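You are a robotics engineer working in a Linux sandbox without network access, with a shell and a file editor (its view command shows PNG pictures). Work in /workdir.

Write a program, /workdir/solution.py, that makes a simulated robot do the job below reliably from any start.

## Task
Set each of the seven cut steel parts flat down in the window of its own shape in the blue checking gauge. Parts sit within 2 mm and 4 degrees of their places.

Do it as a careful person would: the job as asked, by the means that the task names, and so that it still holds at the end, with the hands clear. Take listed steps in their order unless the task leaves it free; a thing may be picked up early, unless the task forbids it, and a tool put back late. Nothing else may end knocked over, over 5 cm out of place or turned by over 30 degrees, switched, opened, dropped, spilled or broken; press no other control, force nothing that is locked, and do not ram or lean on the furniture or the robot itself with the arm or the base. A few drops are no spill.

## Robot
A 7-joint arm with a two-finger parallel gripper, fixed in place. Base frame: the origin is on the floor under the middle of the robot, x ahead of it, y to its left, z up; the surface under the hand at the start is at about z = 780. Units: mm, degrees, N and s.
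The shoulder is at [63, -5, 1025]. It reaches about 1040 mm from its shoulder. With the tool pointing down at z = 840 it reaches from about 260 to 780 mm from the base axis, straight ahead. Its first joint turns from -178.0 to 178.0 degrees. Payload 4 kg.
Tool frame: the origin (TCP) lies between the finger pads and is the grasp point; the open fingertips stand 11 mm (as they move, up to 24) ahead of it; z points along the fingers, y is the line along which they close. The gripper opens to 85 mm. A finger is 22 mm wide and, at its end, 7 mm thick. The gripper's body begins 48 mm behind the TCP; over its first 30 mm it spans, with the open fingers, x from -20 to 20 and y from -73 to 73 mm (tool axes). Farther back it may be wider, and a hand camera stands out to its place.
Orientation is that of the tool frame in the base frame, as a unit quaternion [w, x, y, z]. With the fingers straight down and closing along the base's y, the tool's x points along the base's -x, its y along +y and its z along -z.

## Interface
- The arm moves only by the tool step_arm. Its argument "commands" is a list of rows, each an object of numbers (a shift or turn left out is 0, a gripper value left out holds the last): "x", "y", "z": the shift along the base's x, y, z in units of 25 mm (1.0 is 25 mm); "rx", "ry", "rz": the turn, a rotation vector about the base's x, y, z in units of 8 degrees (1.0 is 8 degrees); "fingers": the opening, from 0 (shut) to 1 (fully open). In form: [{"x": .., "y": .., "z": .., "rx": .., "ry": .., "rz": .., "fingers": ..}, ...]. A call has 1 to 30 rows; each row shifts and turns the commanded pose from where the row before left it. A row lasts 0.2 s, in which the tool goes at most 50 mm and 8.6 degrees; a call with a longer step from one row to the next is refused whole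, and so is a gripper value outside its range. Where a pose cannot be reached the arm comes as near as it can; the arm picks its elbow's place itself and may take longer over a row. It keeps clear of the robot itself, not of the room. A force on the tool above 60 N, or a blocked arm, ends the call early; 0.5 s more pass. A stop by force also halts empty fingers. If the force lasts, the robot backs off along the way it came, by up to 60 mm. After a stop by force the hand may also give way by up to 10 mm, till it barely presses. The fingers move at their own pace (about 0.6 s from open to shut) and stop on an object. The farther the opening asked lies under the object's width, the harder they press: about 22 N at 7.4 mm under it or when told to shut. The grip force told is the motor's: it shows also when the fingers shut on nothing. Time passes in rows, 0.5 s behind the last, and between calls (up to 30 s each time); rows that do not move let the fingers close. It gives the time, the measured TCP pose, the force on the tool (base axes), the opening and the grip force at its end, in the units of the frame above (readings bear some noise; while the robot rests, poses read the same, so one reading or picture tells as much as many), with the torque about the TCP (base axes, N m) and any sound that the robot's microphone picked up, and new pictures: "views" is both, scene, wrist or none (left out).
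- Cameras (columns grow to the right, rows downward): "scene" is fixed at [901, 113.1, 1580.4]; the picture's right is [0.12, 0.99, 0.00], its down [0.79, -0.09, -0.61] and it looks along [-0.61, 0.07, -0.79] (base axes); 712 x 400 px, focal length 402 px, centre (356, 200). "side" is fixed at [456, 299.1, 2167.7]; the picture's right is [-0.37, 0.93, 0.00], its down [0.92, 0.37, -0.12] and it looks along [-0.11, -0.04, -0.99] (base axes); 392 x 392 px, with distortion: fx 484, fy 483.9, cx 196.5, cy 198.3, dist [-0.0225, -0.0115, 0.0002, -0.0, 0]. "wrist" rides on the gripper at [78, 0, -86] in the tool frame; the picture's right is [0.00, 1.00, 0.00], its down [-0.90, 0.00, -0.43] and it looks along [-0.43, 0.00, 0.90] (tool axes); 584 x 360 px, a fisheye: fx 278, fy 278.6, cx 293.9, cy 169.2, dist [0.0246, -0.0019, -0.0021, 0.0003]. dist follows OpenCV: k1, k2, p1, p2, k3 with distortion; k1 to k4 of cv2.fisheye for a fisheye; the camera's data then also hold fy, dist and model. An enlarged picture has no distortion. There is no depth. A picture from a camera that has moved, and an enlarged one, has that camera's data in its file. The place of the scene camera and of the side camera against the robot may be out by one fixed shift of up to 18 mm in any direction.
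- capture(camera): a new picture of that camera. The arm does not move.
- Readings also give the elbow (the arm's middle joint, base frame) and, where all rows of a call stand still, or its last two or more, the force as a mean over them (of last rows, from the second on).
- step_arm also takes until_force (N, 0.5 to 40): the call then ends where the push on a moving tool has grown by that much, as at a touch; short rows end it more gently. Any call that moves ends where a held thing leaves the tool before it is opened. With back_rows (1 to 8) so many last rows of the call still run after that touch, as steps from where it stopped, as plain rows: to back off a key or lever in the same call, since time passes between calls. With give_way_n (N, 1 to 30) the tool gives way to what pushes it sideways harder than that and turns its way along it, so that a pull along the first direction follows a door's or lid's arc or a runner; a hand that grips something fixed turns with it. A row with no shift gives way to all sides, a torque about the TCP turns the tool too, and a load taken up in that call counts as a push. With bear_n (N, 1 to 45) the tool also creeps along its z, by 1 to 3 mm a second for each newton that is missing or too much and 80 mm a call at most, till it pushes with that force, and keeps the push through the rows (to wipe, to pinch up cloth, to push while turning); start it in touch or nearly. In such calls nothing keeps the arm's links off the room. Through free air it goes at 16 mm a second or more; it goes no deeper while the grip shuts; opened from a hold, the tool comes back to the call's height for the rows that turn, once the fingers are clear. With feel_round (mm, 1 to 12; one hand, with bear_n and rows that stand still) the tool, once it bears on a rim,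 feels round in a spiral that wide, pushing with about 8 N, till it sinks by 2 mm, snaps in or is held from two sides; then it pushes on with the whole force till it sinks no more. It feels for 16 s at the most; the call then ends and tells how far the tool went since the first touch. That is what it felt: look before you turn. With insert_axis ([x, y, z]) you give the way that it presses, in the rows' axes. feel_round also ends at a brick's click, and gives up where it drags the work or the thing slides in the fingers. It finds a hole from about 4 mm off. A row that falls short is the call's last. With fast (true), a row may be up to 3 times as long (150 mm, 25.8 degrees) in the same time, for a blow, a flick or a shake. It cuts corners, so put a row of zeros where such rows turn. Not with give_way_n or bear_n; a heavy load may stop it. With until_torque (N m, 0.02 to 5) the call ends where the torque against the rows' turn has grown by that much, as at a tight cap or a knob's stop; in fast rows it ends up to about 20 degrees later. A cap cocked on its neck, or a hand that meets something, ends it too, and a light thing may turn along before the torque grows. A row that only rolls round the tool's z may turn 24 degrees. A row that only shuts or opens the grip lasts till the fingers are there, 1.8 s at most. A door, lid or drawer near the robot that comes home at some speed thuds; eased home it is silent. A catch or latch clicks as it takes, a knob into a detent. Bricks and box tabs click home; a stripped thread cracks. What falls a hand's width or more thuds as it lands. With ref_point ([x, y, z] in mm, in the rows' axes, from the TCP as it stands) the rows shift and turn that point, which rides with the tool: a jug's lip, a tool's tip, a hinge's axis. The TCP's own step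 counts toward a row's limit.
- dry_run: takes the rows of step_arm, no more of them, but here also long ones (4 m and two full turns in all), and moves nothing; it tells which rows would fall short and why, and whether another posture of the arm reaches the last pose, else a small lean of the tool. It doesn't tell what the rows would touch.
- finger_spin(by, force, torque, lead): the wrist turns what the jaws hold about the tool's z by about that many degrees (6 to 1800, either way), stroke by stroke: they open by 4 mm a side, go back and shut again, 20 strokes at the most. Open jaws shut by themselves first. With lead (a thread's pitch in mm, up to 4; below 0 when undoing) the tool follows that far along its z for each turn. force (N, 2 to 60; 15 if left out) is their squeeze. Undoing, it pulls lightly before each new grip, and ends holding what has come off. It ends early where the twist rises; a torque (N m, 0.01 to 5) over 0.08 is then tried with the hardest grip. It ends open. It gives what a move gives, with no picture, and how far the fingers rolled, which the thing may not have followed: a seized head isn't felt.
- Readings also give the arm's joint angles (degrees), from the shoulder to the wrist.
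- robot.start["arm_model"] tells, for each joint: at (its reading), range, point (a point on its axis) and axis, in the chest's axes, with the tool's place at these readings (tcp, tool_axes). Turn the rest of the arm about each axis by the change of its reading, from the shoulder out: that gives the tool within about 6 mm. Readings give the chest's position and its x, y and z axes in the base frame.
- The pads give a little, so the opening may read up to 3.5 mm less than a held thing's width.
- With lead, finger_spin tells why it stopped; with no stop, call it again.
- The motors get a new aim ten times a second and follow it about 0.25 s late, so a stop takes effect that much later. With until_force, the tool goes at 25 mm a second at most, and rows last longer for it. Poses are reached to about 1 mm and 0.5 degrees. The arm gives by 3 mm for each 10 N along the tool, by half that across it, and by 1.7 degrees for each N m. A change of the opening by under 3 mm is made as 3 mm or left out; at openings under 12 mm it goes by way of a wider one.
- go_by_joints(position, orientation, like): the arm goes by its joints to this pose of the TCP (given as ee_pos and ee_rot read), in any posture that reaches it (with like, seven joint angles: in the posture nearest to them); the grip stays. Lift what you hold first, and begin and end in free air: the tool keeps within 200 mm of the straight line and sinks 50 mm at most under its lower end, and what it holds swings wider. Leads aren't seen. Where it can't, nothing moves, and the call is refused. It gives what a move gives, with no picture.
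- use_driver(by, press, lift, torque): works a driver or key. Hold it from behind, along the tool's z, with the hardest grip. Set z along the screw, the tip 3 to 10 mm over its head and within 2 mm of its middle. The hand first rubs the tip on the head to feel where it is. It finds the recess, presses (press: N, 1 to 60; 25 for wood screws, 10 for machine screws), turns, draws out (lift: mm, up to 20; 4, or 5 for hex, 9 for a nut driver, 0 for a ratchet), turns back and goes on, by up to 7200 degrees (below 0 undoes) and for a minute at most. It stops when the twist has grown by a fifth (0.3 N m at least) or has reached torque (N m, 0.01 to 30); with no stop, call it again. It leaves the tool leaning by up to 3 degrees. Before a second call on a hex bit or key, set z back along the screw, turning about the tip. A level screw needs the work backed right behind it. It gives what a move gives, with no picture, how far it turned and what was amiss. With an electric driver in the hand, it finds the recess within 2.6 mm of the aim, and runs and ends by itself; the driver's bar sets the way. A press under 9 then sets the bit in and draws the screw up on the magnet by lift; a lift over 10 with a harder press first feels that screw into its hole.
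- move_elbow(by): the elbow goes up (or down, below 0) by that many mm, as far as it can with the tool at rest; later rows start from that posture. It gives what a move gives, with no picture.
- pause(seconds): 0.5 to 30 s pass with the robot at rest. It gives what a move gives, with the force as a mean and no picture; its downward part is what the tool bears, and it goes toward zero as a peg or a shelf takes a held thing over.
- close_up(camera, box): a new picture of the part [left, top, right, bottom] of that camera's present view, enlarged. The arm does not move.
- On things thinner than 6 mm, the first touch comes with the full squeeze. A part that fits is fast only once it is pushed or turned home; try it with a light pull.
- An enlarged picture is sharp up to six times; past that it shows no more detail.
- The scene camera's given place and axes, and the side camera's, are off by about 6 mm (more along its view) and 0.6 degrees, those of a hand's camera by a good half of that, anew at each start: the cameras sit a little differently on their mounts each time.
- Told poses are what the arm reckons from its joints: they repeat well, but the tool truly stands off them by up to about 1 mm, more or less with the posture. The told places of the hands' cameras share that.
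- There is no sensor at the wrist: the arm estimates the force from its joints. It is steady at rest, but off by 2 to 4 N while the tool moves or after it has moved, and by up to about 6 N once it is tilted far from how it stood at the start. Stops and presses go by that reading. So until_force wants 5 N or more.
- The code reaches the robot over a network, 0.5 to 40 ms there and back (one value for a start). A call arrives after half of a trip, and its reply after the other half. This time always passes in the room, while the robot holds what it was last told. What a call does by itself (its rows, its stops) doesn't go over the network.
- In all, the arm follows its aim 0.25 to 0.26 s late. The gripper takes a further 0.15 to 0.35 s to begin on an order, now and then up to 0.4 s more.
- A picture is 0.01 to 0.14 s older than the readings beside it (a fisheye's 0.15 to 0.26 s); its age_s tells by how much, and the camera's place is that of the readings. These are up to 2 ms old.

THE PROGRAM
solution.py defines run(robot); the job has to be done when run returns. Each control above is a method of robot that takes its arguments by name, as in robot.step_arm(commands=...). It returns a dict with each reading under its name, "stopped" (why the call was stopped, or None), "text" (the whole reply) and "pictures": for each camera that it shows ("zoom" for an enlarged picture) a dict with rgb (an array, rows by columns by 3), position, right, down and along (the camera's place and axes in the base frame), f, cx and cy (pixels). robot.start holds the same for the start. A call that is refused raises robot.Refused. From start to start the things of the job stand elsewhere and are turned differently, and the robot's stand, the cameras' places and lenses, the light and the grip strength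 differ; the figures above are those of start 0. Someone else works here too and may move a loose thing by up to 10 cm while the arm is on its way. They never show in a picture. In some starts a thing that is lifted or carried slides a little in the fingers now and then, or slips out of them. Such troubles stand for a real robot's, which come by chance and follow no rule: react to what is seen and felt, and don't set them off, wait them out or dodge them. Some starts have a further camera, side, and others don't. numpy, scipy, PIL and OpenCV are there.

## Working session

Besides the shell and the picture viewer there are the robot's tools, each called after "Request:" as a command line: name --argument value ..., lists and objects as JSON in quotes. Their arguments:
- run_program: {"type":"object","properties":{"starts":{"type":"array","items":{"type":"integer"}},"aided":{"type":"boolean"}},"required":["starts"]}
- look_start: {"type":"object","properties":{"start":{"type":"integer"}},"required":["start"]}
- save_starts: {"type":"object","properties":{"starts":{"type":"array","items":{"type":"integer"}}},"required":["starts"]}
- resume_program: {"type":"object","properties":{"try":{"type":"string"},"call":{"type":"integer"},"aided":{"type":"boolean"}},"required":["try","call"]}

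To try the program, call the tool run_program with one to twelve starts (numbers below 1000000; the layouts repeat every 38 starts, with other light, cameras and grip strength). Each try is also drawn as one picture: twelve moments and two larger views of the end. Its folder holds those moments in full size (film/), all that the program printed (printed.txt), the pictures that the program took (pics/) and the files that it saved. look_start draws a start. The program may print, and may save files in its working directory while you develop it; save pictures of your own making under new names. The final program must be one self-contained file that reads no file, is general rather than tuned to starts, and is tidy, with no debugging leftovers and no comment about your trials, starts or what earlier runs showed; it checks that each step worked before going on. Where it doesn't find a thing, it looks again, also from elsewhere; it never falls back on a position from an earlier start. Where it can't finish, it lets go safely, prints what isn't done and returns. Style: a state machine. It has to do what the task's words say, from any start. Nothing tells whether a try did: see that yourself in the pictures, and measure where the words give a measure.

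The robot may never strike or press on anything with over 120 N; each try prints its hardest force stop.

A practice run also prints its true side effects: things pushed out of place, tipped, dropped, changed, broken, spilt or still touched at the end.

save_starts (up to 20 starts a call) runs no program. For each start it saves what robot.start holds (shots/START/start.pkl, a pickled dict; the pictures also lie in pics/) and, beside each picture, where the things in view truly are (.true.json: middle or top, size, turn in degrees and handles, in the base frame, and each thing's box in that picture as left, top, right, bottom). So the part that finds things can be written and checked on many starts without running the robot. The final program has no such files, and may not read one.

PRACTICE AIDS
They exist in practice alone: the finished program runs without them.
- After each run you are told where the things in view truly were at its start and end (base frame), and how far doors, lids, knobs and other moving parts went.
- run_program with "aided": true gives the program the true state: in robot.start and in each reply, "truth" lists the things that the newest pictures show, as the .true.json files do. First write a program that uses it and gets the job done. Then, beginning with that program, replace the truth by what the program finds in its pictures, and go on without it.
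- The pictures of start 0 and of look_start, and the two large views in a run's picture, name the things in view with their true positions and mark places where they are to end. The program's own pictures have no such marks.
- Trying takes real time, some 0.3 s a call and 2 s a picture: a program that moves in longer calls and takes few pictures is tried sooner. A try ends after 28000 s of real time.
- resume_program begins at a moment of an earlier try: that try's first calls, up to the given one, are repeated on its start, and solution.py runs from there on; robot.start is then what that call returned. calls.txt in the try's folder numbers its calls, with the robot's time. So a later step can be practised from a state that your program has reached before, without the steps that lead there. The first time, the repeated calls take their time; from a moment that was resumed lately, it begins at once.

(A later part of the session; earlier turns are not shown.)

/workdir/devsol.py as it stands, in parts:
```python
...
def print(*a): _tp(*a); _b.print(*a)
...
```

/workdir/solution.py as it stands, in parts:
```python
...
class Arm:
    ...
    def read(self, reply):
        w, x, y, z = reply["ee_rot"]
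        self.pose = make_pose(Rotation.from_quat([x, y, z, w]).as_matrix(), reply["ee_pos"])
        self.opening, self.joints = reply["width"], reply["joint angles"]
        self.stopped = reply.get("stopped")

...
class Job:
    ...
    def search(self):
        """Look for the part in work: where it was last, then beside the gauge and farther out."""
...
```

Request:
run_program --starts '[141,142,143,144,145,146,147,148,149,150,151,153]'

```text
start 141: the program ran to its end; ended at 248 s after 159 calls; force stops 0; side effects: none; picture: runs/018_start141/film.png
truly, at the start (base frame, mm): cut lug middle [569.0, 213.0, 795.0], turned -58.0 degrees; cut gusset middle [202.0, 584.0, 795.0], turned -142.0 degrees; cut angle middle [617.0, 290.0, 795.0], turned 108.0 degrees; cut tee middle [360.0, 638.0, 795.0], turned -48.0 degrees; cut flange middle [705.0, 203.0, 795.0], turned -60.0 degrees; cut link middle [282.0, 565.0, 795.0], turned 128.0 degrees; cut fork middle [269.0, 710.0, 795.0], turned -41.0 degrees; checking gauge middle [477.0, 435.0, 792.0], turned -45.0 degrees; narrow parts board middle [657.0, 261.0, 782.0], turned -46.0 degrees; sanding block middle [672.0, 488.0, 795.0], turned -53.0 degrees; marker pen middle [795.0, 357.0, 789.0], turned -33.0 degrees; tape measure middle [810.0, 166.0, 813.0], turned 35.0 degrees
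truly, at the end (base frame, mm): cut lug middle [436.0, 542.0, 803.0], turned 135.0 degrees; cut gusset middle [490.0, 487.0, 803.0], turned -45.0 degrees; cut angle middle [446.0, 404.0, 803.0], turned 45.0 degrees; cut tee middle [514.0, 336.0, 803.0], turned -155.0 degrees; cut flange middle [379.0, 472.0, 803.0], turned 15.0 degrees; cut link middle [536.0, 439.0, 803.0], turned -60.0 degrees; cut fork middle [585.0, 393.0, 803.0], turned -45.0 degrees; checking gauge middle [477.0, 435.0, 792.0], turned -45.0 degrees; wide parts board middle [284.0, 633.0, 782.0], turned -42.0 degrees; wire brush middle [491.0, 676.0, 794.0], turned 128.0 degrees; sanding block middle [672.0, 488.0, 795.0], turned -53.0 degrees; narrow parts board middle [656.0, 261.0, 782.0], turned -46.0 degrees; marker pen middle [795.0, 357.0, 789.0], turned -33.0 degrees; near right strap middle [754.0, 713.0, 805.0], turned to -0.0 degrees (shut 0.0, open 50.0); spanner middle [290.0, 884.0, 784.0], turned -39.0 degrees
truly, parts that move: near right strap turns from 0 (shut) to 50 (open) degrees: -0 at the start, -0 to -0 on the way, -0 at the end; near left strap turns from 0 (shut) to 50 (open) degrees: 0 at the start, 0 to 0 on the way, 0 at the end
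The lug is in its window.
The angle is in its window.
The tee is in its window.
The gusset is in its window.
The link is in its window.
The flange is in its window.
The fork is in its window.
All parts are in the gauge.

start 142: the program ran to its end; ended at 285 s after 179 calls; force stops 0; side effects: none; picture: runs/018_start142/film.png
truly, at the start (base frame, mm): cut lug middle [675.0, -6.0, 795.0], turned 12.0 degrees; cut gusset middle [237.0, 457.0, 795.0], turned 41.0 degrees; cut angle middle [724.0, 158.0, 795.0], turned 157.0 degrees; cut tee middle [372.0, 457.0, 795.0], turned -54.0 degrees; cut flange middle [782.0, 74.0, 795.0], turned -145.0 degrees; cut link middle [294.0, 387.0, 795.0], turned 121.0 degrees; cut fork middle [326.0, 549.0, 795.0], turned 92.0 degrees; wide parts board middle [305.0, 455.0, 782.0], turned -49.0 degrees; checking gauge middle [513.0, 258.0, 792.0], turned -45.0 degrees; wire brush middle [526.0, 499.0, 794.0], turned 128.0 degrees
truly, at the end (base frame, mm): cut lug middle [471.0, 365.0, 803.0], turned 135.0 degrees; cut gusset middle [525.0, 310.0, 803.0], turned -45.0 degrees; cut angle middle [481.0, 228.0, 803.0], turned 45.0 degrees; cut tee middle [550.0, 159.0, 803.0], turned -155.0 degrees; cut flange middle [414.0, 295.0, 803.0], turned 15.0 degrees; cut link middle [571.0, 262.0, 803.0], turned -60.0 degrees; cut fork middle [620.0, 217.0, 803.0], turned -45.0 degrees; checking gauge middle [513.0, 258.0, 792.0], turned -45.0 degrees; wide parts board middle [305.0, 455.0, 782.0], turned -49.0 degrees; wire brush middle [526.0, 499.0, 794.0], turned 128.0 degrees; sanding block middle [707.0, 311.0, 795.0], turned -53.0 degrees; narrow parts board middle [693.0, 61.0, 782.0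], turned -44.0 degrees; marker pen middle [831.0, 181.0, 789.0], turned -33.0 degrees; near right strap middle [789.0, 537.0, 805.0], turned to -0.0 degrees (shut 0.0, open 50.0); near right strap nut middle [816.0, 536.0, 812.0], turned -45.0 degrees; spanner middle [325.0, 707.0, 784.0], turned -39.0 degrees
truly, parts that move: near right strap turns from 0 (shut) to 50 (open) degrees: -0 at the start, -0 to -0 on the way, -0 at the end; near left strap turns from 0 (shut) to 50 (open) degrees: 0 at the start, 0 to 0 on the way, 0 at the end
The lug is in its window.
The tee has slipped from the fingers.
The tee is in its window.
The fork has slipped from the fingers.
The fork is in its window.
The gusset is in its window.
The link is in its window.
The angle is in its window.
The flange is in its window.
All parts are in the gauge.

start 143: the program ran to its end; ended at 245 s after 163 calls; force stops 0; side effects: none; picture: runs/018_start143/film.png
truly, at the start (base frame, mm): cut lug middle [617.0, -49.0, 795.0], turned 130.0 degrees; cut gusset middle [192.0, 399.0, 795.0], turned -51.0 degrees; cut angle middle [679.0, 91.0, 795.0], turned -41.0 degrees; cut tee middle [347.0, 419.0, 795.0], turned -32.0 degrees; cut flange middle [729.0, 5.0, 795.0], turned -81.0 degrees; cut link middle [254.0, 327.0, 795.0], turned -100.0 degrees; cut fork middle [244.0, 476.0, 795.0], turned 174.0 degrees; narrow parts board middle [668.0, 29.0, 782.0], turned -45.0 degrees
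truly, at the end (base frame, mm): cut lug middle [435.0, 329.0, 803.0], turned 135.0 degrees; cut gusset middle [490.0, 275.0, 803.0], turned -45.0 degrees; cut angle middle [446.0, 192.0, 803.0], turned 45.0 degrees; cut tee middle [514.0, 124.0, 803.0], turned -155.0 degrees; cut flange middle [379.0, 259.0, 803.0], turned 15.0 degrees; cut link middle [535.0, 228.0, 803.0], turned -60.0 degrees; cut fork middle [584.0, 181.0, 803.0], turned -45.0 degrees; checking gauge middle [477.0, 223.0, 792.0], turned -45.0 degrees; wire brush middle [491.0, 464.0, 794.0], turned 128.0 degrees; wide parts board middle [279.0, 431.0, 782.0], turned -48.0 degrees; sanding block middle [672.0, 276.0, 795.0], turned -53.0 degrees; narrow parts board middle [668.0, 29.0, 782.0], turned -45.0 degrees; marker pen middle [795.0, 145.0, 789.0], turned -33.0 degrees; near right strap middle [754.0, 501.0, 805.0], turned to -0.0 degrees (shut 0.0, open 50.0); near right strap nut middle [781.0, 500.0, 812.0], turned -45.0 degrees; spanner middle [290.0, 672.0, 784.0], turned -39.0 degrees
truly, parts that move: near right strap turns from 0 (shut) to 50 (open) degrees: -0 at the start, -0 to -0 on the way, -0 at the end; near left strap turns from 0 (shut) to 50 (open) degrees: 0 at the start, 0 to 0 on the way, 0 at the end
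The lug is in its window.
The gusset is in its window.
The link is in its window.
The flange is in its window.
The tee is in its window.
The angle is in its window.
The fork is in its window.
All parts are in the gauge.

start 144: the program ran to its end; ended at 291 s after 191 calls; force stops 0; side effects: none; picture: runs/018_start144/film.png
truly, at the start (base frame, mm): cut lug middle [649.0, 159.0, 795.0], turned 44.0 degrees; cut gusset middle [211.0, 548.0, 795.0], turned -159.0 degrees; cut angle middle [773.0, 263.0, 795.0], turned 50.0 degrees; cut tee middle [415.0, 603.0, 795.0], turned -24.0 degrees; cut flange middle [713.0, 98.0, 794.0], turned 175.0 degrees; cut link middle [300.0, 486.0, 795.0], turned 149.0 degrees; cut fork middle [328.0, 660.0, 795.0], turned -35.0 degrees; checking gauge middle [513.0, 400.0, 792.0], turned -45.0 degrees; wide parts board middle [324.0, 593.0, 782.0], turned -43.0 degrees
truly, at the end (base frame, mm): cut lug middle [471.0, 506.0, 803.0], turned 135.0 degrees; cut gusset middle [526.0, 452.0, 803.0], turned -45.0 degrees; cut angle middle [482.0, 368.0, 803.0], turned 45.0 degrees; cut tee middle [549.0, 301.0, 803.0], turned -155.0 degrees; cut flange middle [414.0, 436.0, 803.0], turned -165.0 degrees; cut link middle [571.0, 404.0, 803.0], turned -60.0 degrees; cut fork middle [620.0, 358.0, 803.0], turned -45.0 degrees; checking gauge middle [513.0, 400.0, 792.0], turned -45.0 degrees; wide parts board middle [324.0, 593.0, 782.0], turned -43.0 degrees; wire brush middle [526.0, 640.0, 794.0], turned 128.0 degrees; sanding block middle [707.0, 453.0, 795.0], turned -53.0 degrees; narrow parts board middle [694.0, 202.0, 782.0], turned -40.0 degrees; marker pen middle [831.0, 322.0, 789.0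], turned -33.0 degrees; near right strap middle [790.0, 678.0, 805.0], turned to -0.0 degrees (shut 0.0, open 50.0); near right strap nut middle [817.0, 677.0, 812.0], turned -45.0 degrees; spanner middle [326.0, 849.0, 784.0], turned -39.0 degrees
truly, parts that move: near right strap turns from 0 (shut) to 50 (open) degrees: -0 at the start, -0 to -0 on the way, -0 at the end; near left strap turns from 0 (shut) to 50 (open) degrees: 0 at the start, 0 to 0 on the way, 0 at the end
The lug is in its window.
The gusset is in its window.
The tee has slipped from the fingers.
The tee is in its window.
The fork is in its window.
The flange has slipped from the fingers.
The flange has slipped from the fingers.
The flange is in its window.
The link is in its window.
The angle is in its window.
All parts are in the gauge.

start 145: the program ran to its end; ended at 260 s after 166 calls; force stops 0; side effects: none; picture: runs/018_start145/film.png
truly, at the start (base frame, mm): cut lug middle [603.0, 94.0, 795.0], turned -94.0 degrees; cut gusset middle [156.0, 571.0, 795.0], turned -6.0 degrees; cut angle middle [657.0, 237.0, 795.0], turned -44.0 degrees; cut tee middle [310.0, 573.0, 795.0], turned 48.0 degrees; cut flange middle [739.0, 258.0, 794.0], turned 48.0 degrees; cut link middle [229.0, 478.0, 795.0], turned -43.0 degrees; cut fork middle [263.0, 690.0, 795.0], turned -171.0 degrees; checking gauge middle [442.0, 400.0, 792.0], turned -45.0 degrees; narrow parts board middle [625.0, 214.0, 782.0], turned -44.0 degrees; sanding block middle [636.0, 453.0, 795.0], turned -53.0 degrees
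truly, at the end (base frame, mm): cut lug middle [400.0, 506.0, 803.0], turned 135.0 degrees; cut gusset middle [455.0, 452.0, 803.0], turned -45.0 degrees; cut angle middle [411.0, 369.0, 803.0], turned 45.0 degrees; cut tee middle [479.0, 300.0, 803.0], turned -155.0 degrees; cut flange middle [343.0, 437.0, 803.0], turned -165.0 degrees; cut link middle [500.0, 403.0, 803.0], turned -60.0 degrees; cut fork middle [548.0, 358.0, 803.0], turned -45.0 degrees; checking gauge middle [442.0, 400.0, 792.0], turned -45.0 degrees; wide parts board middle [243.0, 596.0, 782.0], turned -43.0 degrees; wire brush middle [455.0, 641.0, 794.0], turned 128.0 degrees; sanding block middle [636.0, 453.0, 795.0], turned -53.0 degrees; narrow parts board middle [625.0, 214.0, 782.0], turned -44.0 degrees; marker pen middle [760.0, 322.0, 789.0], turned -33.0 degrees; near right strap middle [719.0, 678.0, 805.0], turned to -0.0 degrees (shut 0.0, open 50.0); near right strap nut middle [746.0, 677.0, 812.0], turned -45.0 degrees; spanner middle [254.0, 849.0, 784.0], turned -39.0 degrees
truly, parts that move: near right strap turns from 0 (shut) to 50 (open) degrees: -0 at the start, -0 to -0 on the way, -0 at the end; near left strap turns from 0 (shut) to 50 (open) degrees: 0 at the start, 0 to 0 on the way, 0 at the end
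The lug has slipped from the fingers.
The lug is in its window.
The link has slipped from the fingers.
The link is in its window.
The gusset is in its window.
The angle is in its window.
The tee is in its window.
The fork is in its window.
The flange is in its window.
All parts are in the gauge.

start 146: the program ran to its end; ended at 262 s after 166 calls; force stops 0; side effects: none; picture: runs/018_start146/film.png
truly, at the start (base frame, mm): cut lug middle [463.0, 100.0, 795.0], turned -42.0 degrees; cut gusset middle [49.0, 534.0, 795.0], turned -25.0 degrees; cut angle middle [526.0, 248.0, 795.0], turned -41.0 degrees; cut tee middle [247.0, 589.0, 795.0], turned 61.0 degrees; cut flange middle [580.0, 190.0, 795.0], turned 52.0 degrees; cut link middle [135.0, 450.0, 795.0], turned 153.0 degrees; cut fork middle [155.0, 618.0, 795.0], turned -37.0 degrees; wide parts board middle [148.0, 552.0, 782.0], turned -45.0 degrees; checking gauge middle [336.0, 364.0, 792.0], turned -45.0 degrees
truly, at the end (base frame, mm): cut lug middle [294.0, 471.0, 803.0], turned 135.0 degrees; cut gusset middle [349.0, 417.0, 803.0], turned -45.0 degrees; cut angle middle [304.0, 333.0, 803.0], turned 45.0 degrees; cut tee middle [373.0, 266.0, 803.0], turned -155.0 degrees; cut flange middle [237.0, 401.0, 803.0], turned -165.0 degrees; cut link middle [394.0, 368.0, 803.0], turned -60.0 degrees; cut fork middle [443.0, 322.0, 803.0], turned -45.0 degrees; checking gauge middle [336.0, 364.0, 792.0], turned -45.0 degrees; wide parts board middle [148.0, 552.0, 782.0], turned -45.0 degrees; wire brush middle [349.0, 605.0, 794.0], turned 128.0 degrees; sanding block middle [530.0, 417.0, 795.0], turned -53.0 degrees; narrow parts board middle [515.0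, 185.0, 782.0], turned -45.0 degrees; near right strap middle [613.0, 643.0, 805.0], turned to -0.0 degrees (shut 0.0, open 50.0); marker pen middle [654.0, 287.0, 789.0], turned -33.0 degrees; near right strap nut middle [640.0, 642.0, 812.0], turned -45.0 degrees; spanner middle [148.0, 813.0, 784.0], turned -39.0 degrees
truly, parts that move: near right strap turns from 0 (shut) to 50 (open) degrees: -0 at the start, -0 to -0 on the way, -0 at the end; near left strap turns from 0 (shut) to 50 (open) degrees: 0 at the start, 0 to 0 on the way, 0 at the end
The lug has slipped from the fingers.
The lug is in its window.
The fork is in its window.
The gusset is in its window.
The flange is in its window.
The angle is in its window.
The tee is in its window.
The link is in its window.
All parts are in the gauge.

start 147: the program ran to its end; ended at 256 s after 165 calls; force stops 0; side effects: none; picture: runs/018_start147/film.png
truly, at the start (base frame, mm): cut lug middle [615.0, 131.0, 795.0], turned -102.0 degrees; cut gusset middle [129.0, 580.0, 795.0], turned 53.0 degrees; cut angle middle [597.0, 263.0, 795.0], turned -175.0 degrees; cut tee middle [347.0, 610.0, 795.0], turned -64.0 degrees; cut flange middle [742.0, 251.0, 795.0], turned -133.0 degrees; cut link middle [289.0, 517.0, 795.0], turned 118.0 degrees; cut fork middle [233.0, 657.0, 795.0], turned 22.0 degrees; checking gauge middle [442.0, 400.0, 792.0], turned -45.0 degrees; wide parts board middle [255.0, 587.0, 782.0], turned -45.0 degrees; wire brush middle [455.0, 640.0, 794.0], turned 128.0 degrees; sanding block middle [636.0, 453.0, 795.0], turned -53.0 degrees; narrow parts board middle [627.0, 232.0, 782.0], turned -45.0 degrees
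truly, at the end (base frame, mm): cut lug middle [400.0, 506.0, 803.0], turned 134.0 degrees; cut gusset middle [455.0, 452.0, 803.0], turned -45.0 degrees; cut angle middle [411.0, 368.0, 803.0], turned 45.0 degrees; cut tee middle [479.0, 301.0, 803.0], turned -155.0 degrees; cut flange middle [343.0, 437.0, 803.0], turned 15.0 degrees; cut link middle [500.0, 404.0, 803.0], turned -60.0 degrees; cut fork middle [549.0, 358.0, 803.0], turned -45.0 degrees; checking gauge middle [442.0, 400.0, 792.0], turned -45.0 degrees; wide parts board middle [255.0, 587.0, 782.0], turned -45.0 degrees; wire brush middle [455.0, 640.0, 794.0], turned 128.0 degrees; sanding block middle [636.0, 453.0, 795.0], turned -53.0 degrees; narrow parts board middle [627.0, 233.0, 782.0], turned -45.0 degrees; marker pen middle [760.0, 322.0, 789.0], turned -33.0 degrees; near right strap middle [719.0, 678.0, 805.0], turned to -0.0 degrees (shut 0.0, open 50.0); near right strap nut middle [746.0, 677.0, 812.0], turned -45.0 degrees; spanner middle [255.0, 849.0, 784.0], turned -39.0 degrees
truly, parts that move: near right strap turns from 0 (shut) to 50 (open) degrees: -0 at the start, -0 to -0 on the way, -0 at the end; near left strap turns from 0 (shut) to 50 (open) degrees: 0 at the start, 0 to 0 on the way, 0 at the end
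The lug is in its window.
The fork is in its window.
The tee is in its window.
The gusset is in its window.
The link is in its window.
The angle is in its window.
The flange is in its window.
All parts are in the gauge.

start 148: the program ran to its end; ended at 259 s after 165 calls; force stops 0; side effects: none; picture: runs/018_start148/film.png
truly, at the start (base frame, mm): cut lug middle [531.0, 257.0, 795.0], turned 75.0 degrees; cut gusset middle [150.0, 639.0, 795.0], turned 140.0 degrees; cut angle middle [629.0, 361.0, 795.0], turned -36.0 degrees; cut tee middle [329.0, 657.0, 795.0], turned 37.0 degrees; cut flange middle [662.0, 239.0, 795.0], turned -90.0 degrees; cut link middle [242.0, 591.0, 795.0], turned 125.0 degrees; cut fork middle [266.0, 769.0, 795.0], turned -19.0 degrees; checking gauge middle [442.0, 470.0, 792.0], turned -45.0 degrees; narrow parts board middle [623.0, 299.0, 782.0], turned -40.0 degrees
truly, at the end (base frame, mm): cut lug middle [400.0, 577.0, 803.0], turned 135.0 degrees; cut gusset middle [455.0, 523.0, 803.0], turned -45.0 degrees; cut angle middle [411.0, 439.0, 803.0], turned 45.0 degrees; cut tee middle [479.0, 371.0, 803.0], turned -155.0 degrees; cut flange middle [343.0, 507.0, 803.0], turned 15.0 degrees; cut link middle [500.0, 475.0, 803.0], turned -60.0 degrees; cut fork middle [549.0, 429.0, 803.0], turned -45.0 degrees; checking gauge middle [442.0, 470.0, 792.0], turned -45.0 degrees; wide parts board middle [248.0, 658.0, 782.0], turned -45.0 degrees; wire brush middle [455.0, 711.0, 794.0], turned 128.0 degrees; sanding block middle [636.0, 523.0, 795.0], turned -53.0 degrees; narrow parts board middle [623.0, 299.0, 782.0], turned -40.0 degrees; near right strap middle [719.0, 748.0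, 805.0], turned to -0.0 degrees (shut 0.0, open 50.0); marker pen middle [760.0, 392.0, 789.0], turned -33.0 degrees; near right strap nut middle [746.0, 747.0, 812.0], turned -45.0 degrees; spanner middle [255.0, 919.0, 784.0], turned -39.0 degrees
truly, parts that move: near right strap turns from 0 (shut) to 50 (open) degrees: -0 at the start, -0 to -0 on the way, -0 at the end; near left strap turns from 0 (shut) to 50 (open) degrees: 0 at the start, 0 to 0 on the way, 0 at the end
The lug is in its window.
The flange is in its window.
The angle is in its window.
The gusset is in its window.
The link is in its window.
The tee is in its window.
The fork has slipped from the fingers.
The fork is in its window.
All parts are in the gauge.

start 149: the program ran to its end; ended at 250 s after 159 calls; force stops 0; side effects: none; picture: runs/018_start149/film.png
truly, at the start (base frame, mm): cut lug middle [534.0, 143.0, 795.0], turned 133.0 degrees; cut gusset middle [152.0, 490.0, 795.0], turned 104.0 degrees; cut angle middle [610.0, 246.0, 795.0], turned 64.0 degrees; cut tee middle [318.0, 567.0, 795.0], turned 158.0 degrees; cut flange middle [683.0, 205.0, 795.0], turned -32.0 degrees; cut link middle [207.0, 435.0, 795.0], turned -48.0 degrees; cut fork middle [232.0, 652.0, 795.0], turned 164.0 degrees; checking gauge middle [407.0, 364.0, 792.0], turned -45.0 degrees; wide parts board middle [230.0, 546.0, 782.0], turned -43.0 degrees; sanding block middle [601.0, 417.0, 795.0], turned -53.0 degrees; wire brush middle [420.0, 605.0, 794.0], turned 128.0 degrees; narrow parts board middle [595.0, 157.0, 782.0], turned -39.0 degrees
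truly, at the end (base frame, mm): cut lug middle [364.0, 471.0, 803.0], turned 135.0 degrees; cut gusset middle [419.0, 417.0, 803.0], turned -45.0 degrees; cut angle middle [376.0, 333.0, 803.0], turned 45.0 degrees; cut tee middle [443.0, 265.0, 803.0], turned -155.0 degrees; cut flange middle [308.0, 401.0, 803.0], turned 15.0 degrees; cut link middle [465.0, 369.0, 803.0], turned -60.0 degrees; cut fork middle [513.0, 323.0, 803.0], turned -45.0 degrees; checking gauge middle [407.0, 364.0, 792.0], turned -45.0 degrees; wide parts board middle [230.0, 546.0, 782.0], turned -43.0 degrees; wire brush middle [420.0, 605.0, 794.0], turned 128.0 degrees; sanding block middle [601.0, 417.0, 795.0], turned -53.0 degrees; narrow parts board middle [595.0, 157.0, 782.0], turned -39.0 degrees; marker pen middle [725.0, 286.0, 789.0], turned -33.0 degrees; near right strap middle [684.0, 642.0, 805.0], turned to -0.0 degrees (shut 0.0, open 50.0); near right strap nut middle [711.0, 641.0, 812.0], turned -45.0 degrees; spanner middle [219.0, 813.0, 784.0], turned -39.0 degrees
truly, parts that move: near right strap turns from 0 (shut) to 50 (open) degrees: -0 at the start, -0 to -0 on the way, -0 at the end; near left strap turns from 0 (shut) to 50 (open) degrees: 0 at the start, 0 to 0 on the way, 0 at the end
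The lug is in its window.
The tee is in its window.
The flange is in its window.
The angle is in its window.
The link is in its window.
The gusset is in its window.
The fork is in its window.
All parts are in the gauge.

start 150: the program ran to its end; ended at 261 s after 164 calls; force stops 0; side effects: none; picture: runs/018_start150/film.png
truly, at the start (base frame, mm): cut lug middle [536.0, 54.0, 795.0], turned -1.0 degrees; cut gusset middle [171.0, 449.0, 795.0], turned 41.0 degrees; cut angle middle [643.0, 145.0, 795.0], turned -39.0 degrees; cut tee middle [342.0, 472.0, 795.0], turned 47.0 degrees; cut flange middle [690.0, 86.0, 795.0], turned -49.0 degrees; cut link middle [228.0, 380.0, 795.0], turned 121.0 degrees; cut fork middle [263.0, 535.0, 795.0], turned 180.0 degrees; wide parts board middle [239.0, 447.0, 782.0], turned -49.0 degrees; wire brush middle [455.0, 499.0, 794.0], turned 128.0 degrees; checking gauge middle [442.0, 258.0, 792.0], turned -45.0 degrees; spanner middle [255.0, 707.0, 784.0], turned -39.0 degrees
truly, at the end (base frame, mm): cut lug middle [399.0, 365.0, 803.0], turned 135.0 degrees; cut gusset middle [454.0, 311.0, 803.0], turned -45.0 degrees; cut angle middle [411.0, 227.0, 803.0], turned 45.0 degrees; cut tee middle [479.0, 160.0, 803.0], turned -155.0 degrees; cut flange middle [343.0, 295.0, 803.0], turned 15.0 degrees; cut link middle [500.0, 262.0, 803.0], turned -60.0 degrees; cut fork middle [549.0, 217.0, 803.0], turned -45.0 degrees; checking gauge middle [442.0, 258.0, 792.0], turned -45.0 degrees; wide parts board middle [239.0, 447.0, 782.0], turned -49.0 degrees; wire brush middle [455.0, 499.0, 794.0], turned 128.0 degrees; sanding block middle [636.0, 311.0, 795.0], turned -53.0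 degrees; narrow parts board middle [635.0, 82.0, 782.0], turned -43.0 degrees; marker pen middle [760.0, 181.0, 789.0], turned -33.0 degrees; near right strap middle [719.0, 537.0, 805.0], turned to -0.0 degrees (shut 0.0, open 50.0); near right strap nut middle [746.0, 536.0, 812.0], turned -45.0 degrees; spanner middle [255.0, 707.0, 784.0], turned -39.0 degrees
truly, parts that move: near right strap turns from 0 (shut) to 50 (open) degrees: -0 at the start, -0 to -0 on the way, -0 at the end; near left strap turns from 0 (shut) to 50 (open) degrees: 0 at the start, 0 to 0 on the way, 0 at the end
The lug is in its window.
The flange is in its window.
The angle is in its window.
The link is in its window.
The gusset is in its window.
The tee is in its window.
The fork is in its window.
All parts are in the gauge.

start 151: the program ran to its end; ended at 252 s after 154 calls; force stops 0; side effects: none; picture: runs/018_start151/film.png
truly, at the start (base frame, mm): cut lug middle [554.0, 115.0, 795.0], turned -47.0 degrees; cut gusset middle [129.0, 526.0, 795.0], turned 9.0 degrees; cut angle middle [635.0, 139.0, 795.0], turned -123.0 degrees; cut tee middle [272.0, 563.0, 795.0], turned -49.0 degrees; cut flange middle [689.0, 182.0, 795.0], turned 48.0 degrees; cut link middle [202.0, 486.0, 795.0], turned 126.0 degrees; cut fork middle [211.0, 621.0, 795.0], turned -36.0 degrees; narrow parts board middle [584.0, 182.0, 782.0], turned -48.0 degrees; tape measure middle [739.0, 95.0, 813.0], turned 35.0 degrees
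truly, at the end (base frame, mm): cut lug middle [365.0, 471.0, 803.0], turned 135.0 degrees; cut gusset middle [419.0, 416.0, 803.0], turned -45.0 degrees; cut angle middle [376.0, 333.0, 803.0], turned 45.0 degrees; cut tee middle [444.0, 265.0, 803.0], turned -155.0 degrees; cut flange middle [308.0, 401.0, 803.0], turned -165.0 degrees; cut link middle [464.0, 369.0, 803.0], turned -60.0 degrees; cut fork middle [513.0, 322.0, 803.0], turned -45.0 degrees; checking gauge middle [407.0, 364.0, 792.0], turned -45.0 degrees; wide parts board middle [206.0, 554.0, 782.0], turned -44.0 degrees; wire brush middle [420.0, 605.0, 794.0], turned 128.0 degrees; sanding block middle [601.0, 417.0, 795.0], turned -53.0 degrees; narrow parts board middle [584.0, 182.0, 782.0], turned -48.0 degrees; near right strap middle [684.0, 642.0, 805.0], turned to -0.0 degrees (shut 0.0, open 50.0); marker pen middle [725.0, 286.0, 789.0], turned -33.0 degrees; near right strap nut middle [711.0, 641.0, 812.0], turned -45.0 degrees; spanner middle [219.0, 813.0, 784.0], turned -39.0 degrees
truly, parts that move: near right strap turns from 0 (shut) to 50 (open) degrees: -0 at the start, -0 to -0 on the way, -0 at the end; near left strap turns from 0 (shut) to 50 (open) degrees: 0 at the start, 0 to 0 on the way, 0 at the end
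The lug is in its window.
The fork is in its window.
The gusset is in its window.
The tee is in its window.
The link is in its window.
The flange is in its window.
The angle is in its window.
All parts are in the gauge.

start 153: the program ran to its end; ended at 266 s after 172 calls; force stops 0; side effects: none; picture: runs/018_start153/film.png
truly, at the start (base frame, mm): cut lug middle [594.0, 172.0, 795.0], turned -125.0 degrees; cut gusset middle [204.0, 565.0, 795.0], turned 92.0 degrees; cut angle middle [733.0, 306.0, 795.0], turned -34.0 degrees; cut tee middle [367.0, 615.0, 795.0], turned -47.0 degrees; cut flange middle [749.0, 189.0, 795.0], turned -130.0 degrees; cut link middle [300.0, 536.0, 795.0], turned 128.0 degrees; cut fork middle [305.0, 671.0, 795.0], turned -34.0 degrees; checking gauge middle [513.0, 400.0, 792.0], turned -45.0 degrees; narrow parts board middle [692.0, 221.0, 782.0], turned -45.0 degrees; sanding block middle [707.0, 453.0, 795.0], turned -53.0 degrees
truly, at the end (base frame, mm): cut lug middle [471.0, 506.0, 803.0], turned 136.0 degrees; cut gusset middle [525.0, 452.0, 803.0], turned -46.0 degrees; cut angle middle [481.0, 369.0, 803.0], turned 45.0 degrees; cut tee middle [549.0, 301.0, 803.0], turned -155.0 degrees; cut flange middle [414.0, 437.0, 803.0], turned 15.0 degrees; cut link middle [570.0, 403.0, 803.0], turned -60.0 degrees; cut fork middle [619.0, 358.0, 803.0], turned -45.0 degrees; checking gauge middle [513.0, 400.0, 792.0], turned -45.0 degrees; wire brush middle [526.0, 640.0, 794.0], turned 128.0 degrees; wide parts board middle [302.0, 604.0, 782.0], turned -42.0 degrees; sanding block middle [707.0, 453.0, 795.0], turned -53.0 degrees; narrow parts board middle [692.0, 221.0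, 782.0], turned -45.0 degrees; marker pen middle [831.0, 322.0, 789.0], turned -33.0 degrees; near right strap middle [790.0, 678.0, 805.0], turned to -0.0 degrees (shut 0.0, open 50.0); near right strap nut middle [817.0, 677.0, 812.0], turned -45.0 degrees; spanner middle [326.0, 849.0, 784.0], turned -39.0 degrees
truly, parts that move: near right strap turns from 0 (shut) to 50 (open) degrees: -0 at the start, -0 to -0 on the way, -0 at the end; near left strap turns from 0 (shut) to 50 (open) degrees: 0 at the start, 0 to 0 on the way, 0 at the end
The lug has slipped from the fingers.
The lug is in its window.
The fork is in its window.
The tee is in its window.
The gusset is in its window.
The link is in its window.
The angle is in its window.
The flange is in its window.
All parts are in the gauge.
```

```bash
cd /workdir && cat > chk.py <<'EOF'
import numpy as np,glob,re
# true end poses as reported: gauge x,y then lug,gusset,angle,tee,flange,link,fork (x,y,yaw)
R={129:(513,329,470,435,135,525,381,-45,482,298,45,549,231,-155,414,366,-165,571,334,-60,620,288,-45),
130:(442,400,400,506,135,454,452,-44,411,369,45,479,301,-155,343,436,15,500,404,-61,549,358,-45),
131:(477,364,436,471,135,490,416,-44,446,334,45,514,266,-155,378,402,-165,536,369,-60,584,323,-45),
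132:(513,329,471,436,135,526,381,-45,482,298,45,550,230,-155,414,366,-165,571,333,-61,619,287,-45),
133:(371,400,330,506,135,384,452,-45,340,369,45,408,301,-155,273,436,-165,429,403,-60,478,358,-45),
134:(548,294,506,400,135,561,346,-45,517,263,45,585,195,-155,449,331,15,606,298,-61,655,252,-45),
135:(477,364,436,470,135,490,417,-45,446,334,45,514,266,-155,379,401,15,536,368,-60,584,323,-45),
136:(513,258,471,364,135,525,310,-45,481,227,45,550,160,-155,413,294,15,571,263,-60,619,217,-45),
137:(442,400,400,506,135,455,452,-45,411,369,45,479,301,-155,344,437,15,500,404,-60,549,359,-45),
138:(406,435,365,541,135,419,488,-45,375,404,45,443,336,-155,308,472,15,464,439,-60,513,394,-45),
139:(406,364,364,471,135,420,417,-45,376,334,45,443,266,-155,308,401,-165,464,368,-60,513,323,-45),
140:(477,294,435,401,135,489,346,-45,446,263,45,514,195,-155,378,330,15,536,298,-60,584,252,-45),
141:(477,435,436,542,135,490,487,-45,446,404,45,514,336,-155,379,472,15,536,439,-60,585,393,-45),
142:(513,258,471,365,135,525,310,-45,481,228,45,550,159,-155,414,295,15,571,262,-60,620,217,-45),
143:(477,223,435,329,135,490,275,-45,446,192,45,514,124,-155,379,259,15,535,228,-60,584,181,-45),
144:(513,400,471,506,135,526,452,-45,482,368,45,549,301,-155,414,436,-165,571,404,-60,620,358,-45),
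145:(442,400,400,506,135,455,452,-45,411,369,45,479,300,-155,343,437,-165,500,403,-60,548,358,-45),
146:(336,364,294,471,135,349,417,-45,304,333,45,373,266,-155,237,401,-165,394,368,-60,443,322,-45),
147:(442,400,400,506,134,455,452,-45,411,368,45,479,301,-155,343,437,15,500,404,-60,549,358,-45),
148:(442,470,400,577,135,455,523,-45,411,439,45,479,371,-155,343,507,15,500,475,-60,549,429,-45),
149:(407,364,364,471,135,419,417,-45,376,333,45,443,265,-155,308,401,15,465,369,-60,513,323,-45),
150:(442,258,399,365,135,454,311,-45,411,227,45,479,160,-155,343,295,15,500,262,-60,549,217,-45),
151:(407,364,365,471,135,419,416,-45,376,333,45,444,265,-155,308,401,-165,464,369,-60,513,322,-45),
153:(513,400,471,506,136,525,452,-46,481,369,45,549,301,-155,414,437,15,570,403,-60,619,358,-45)}
# window centres relative to the gauge, from pictures of the EMPTY gauge in earlier traces
W=[]
for f in glob.glob('runs/016*/trace.txt'):
    L=open(f).read().split('== choose')[0].split('calib')[-1].split('\n')
    g=[float(v) for v in re.search(r'\((\S+) (\S+) \S+ yaw',L[0]).groups()]
    fits=[[float(v) for v in m.groups()] for l in L[1:] if (m:=re.search(r'blue \((\S+) (\S+) \S+ yaw (\S+) tilt \S+ sup (\S+)',l))]
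    if len(fits)==21: W.append([np.array(max(fits[3*k:3*k+3],key=lambda r:r[3])[:3])-[*g,0] for k in range(7)])
W=np.array(W); W[:,4,2]%=180; W=np.median(W,0); print(W.round(1))
d=[];a=[]
for s,r in R.items():
    p=np.array(r[2:],float).reshape(7,3)-[r[0],r[1],0]; p[4,2]%=180
    d.append(np.hypot(*(p-W)[:,:2].T).max()); a.append(np.abs(p-W)[:,2].max())
print('worst mm %.1f  worst deg %.1f'%(max(d),max(a)))
n=[open(f).read().count('slipped') for f in sorted(glob.glob('runs/01[78]_*/printed.txt'))]
print(len(n),'tries; with slips',sum(x>0 for x in n),'slips',sum(n))
EOF
python3 chk.py; cat runs/01[78]_*/printed.txt | sed 's/The [a-z]* /The X /' | sort | uniq -c; cmp solution.py runs/018_start153/solution.py && echo same
```

```text
[[ -41.9  106.4  135.1]
 [  12.8   52.3  -45.1]
 [ -31.1  -31.1   45. ]
 [  36.8  -98.9 -155. ]
 [ -98.8   36.7   14.9]
 [  58.1    4.3  -60. ]
 [ 106.8  -41.6  -45. ]]
worst mm 1.7  worst deg 1.1
24 tries; with slips 11 slips 16
     24 All parts are in the gauge.
     16 The X has slipped from the fingers.
    168 The X is in its window.
same
```

View /workdir/runs/018_start144/film.png

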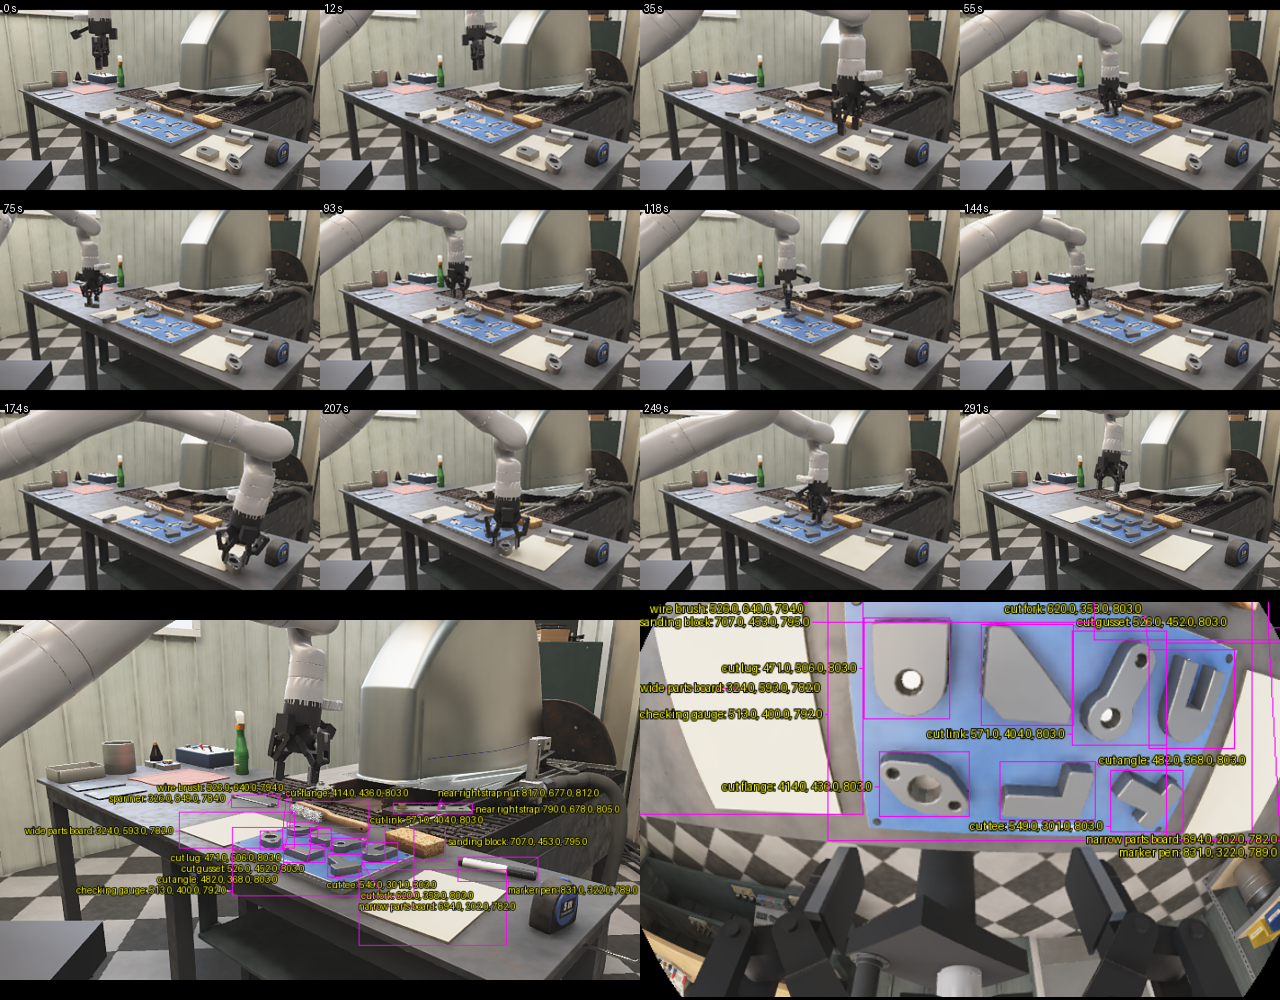

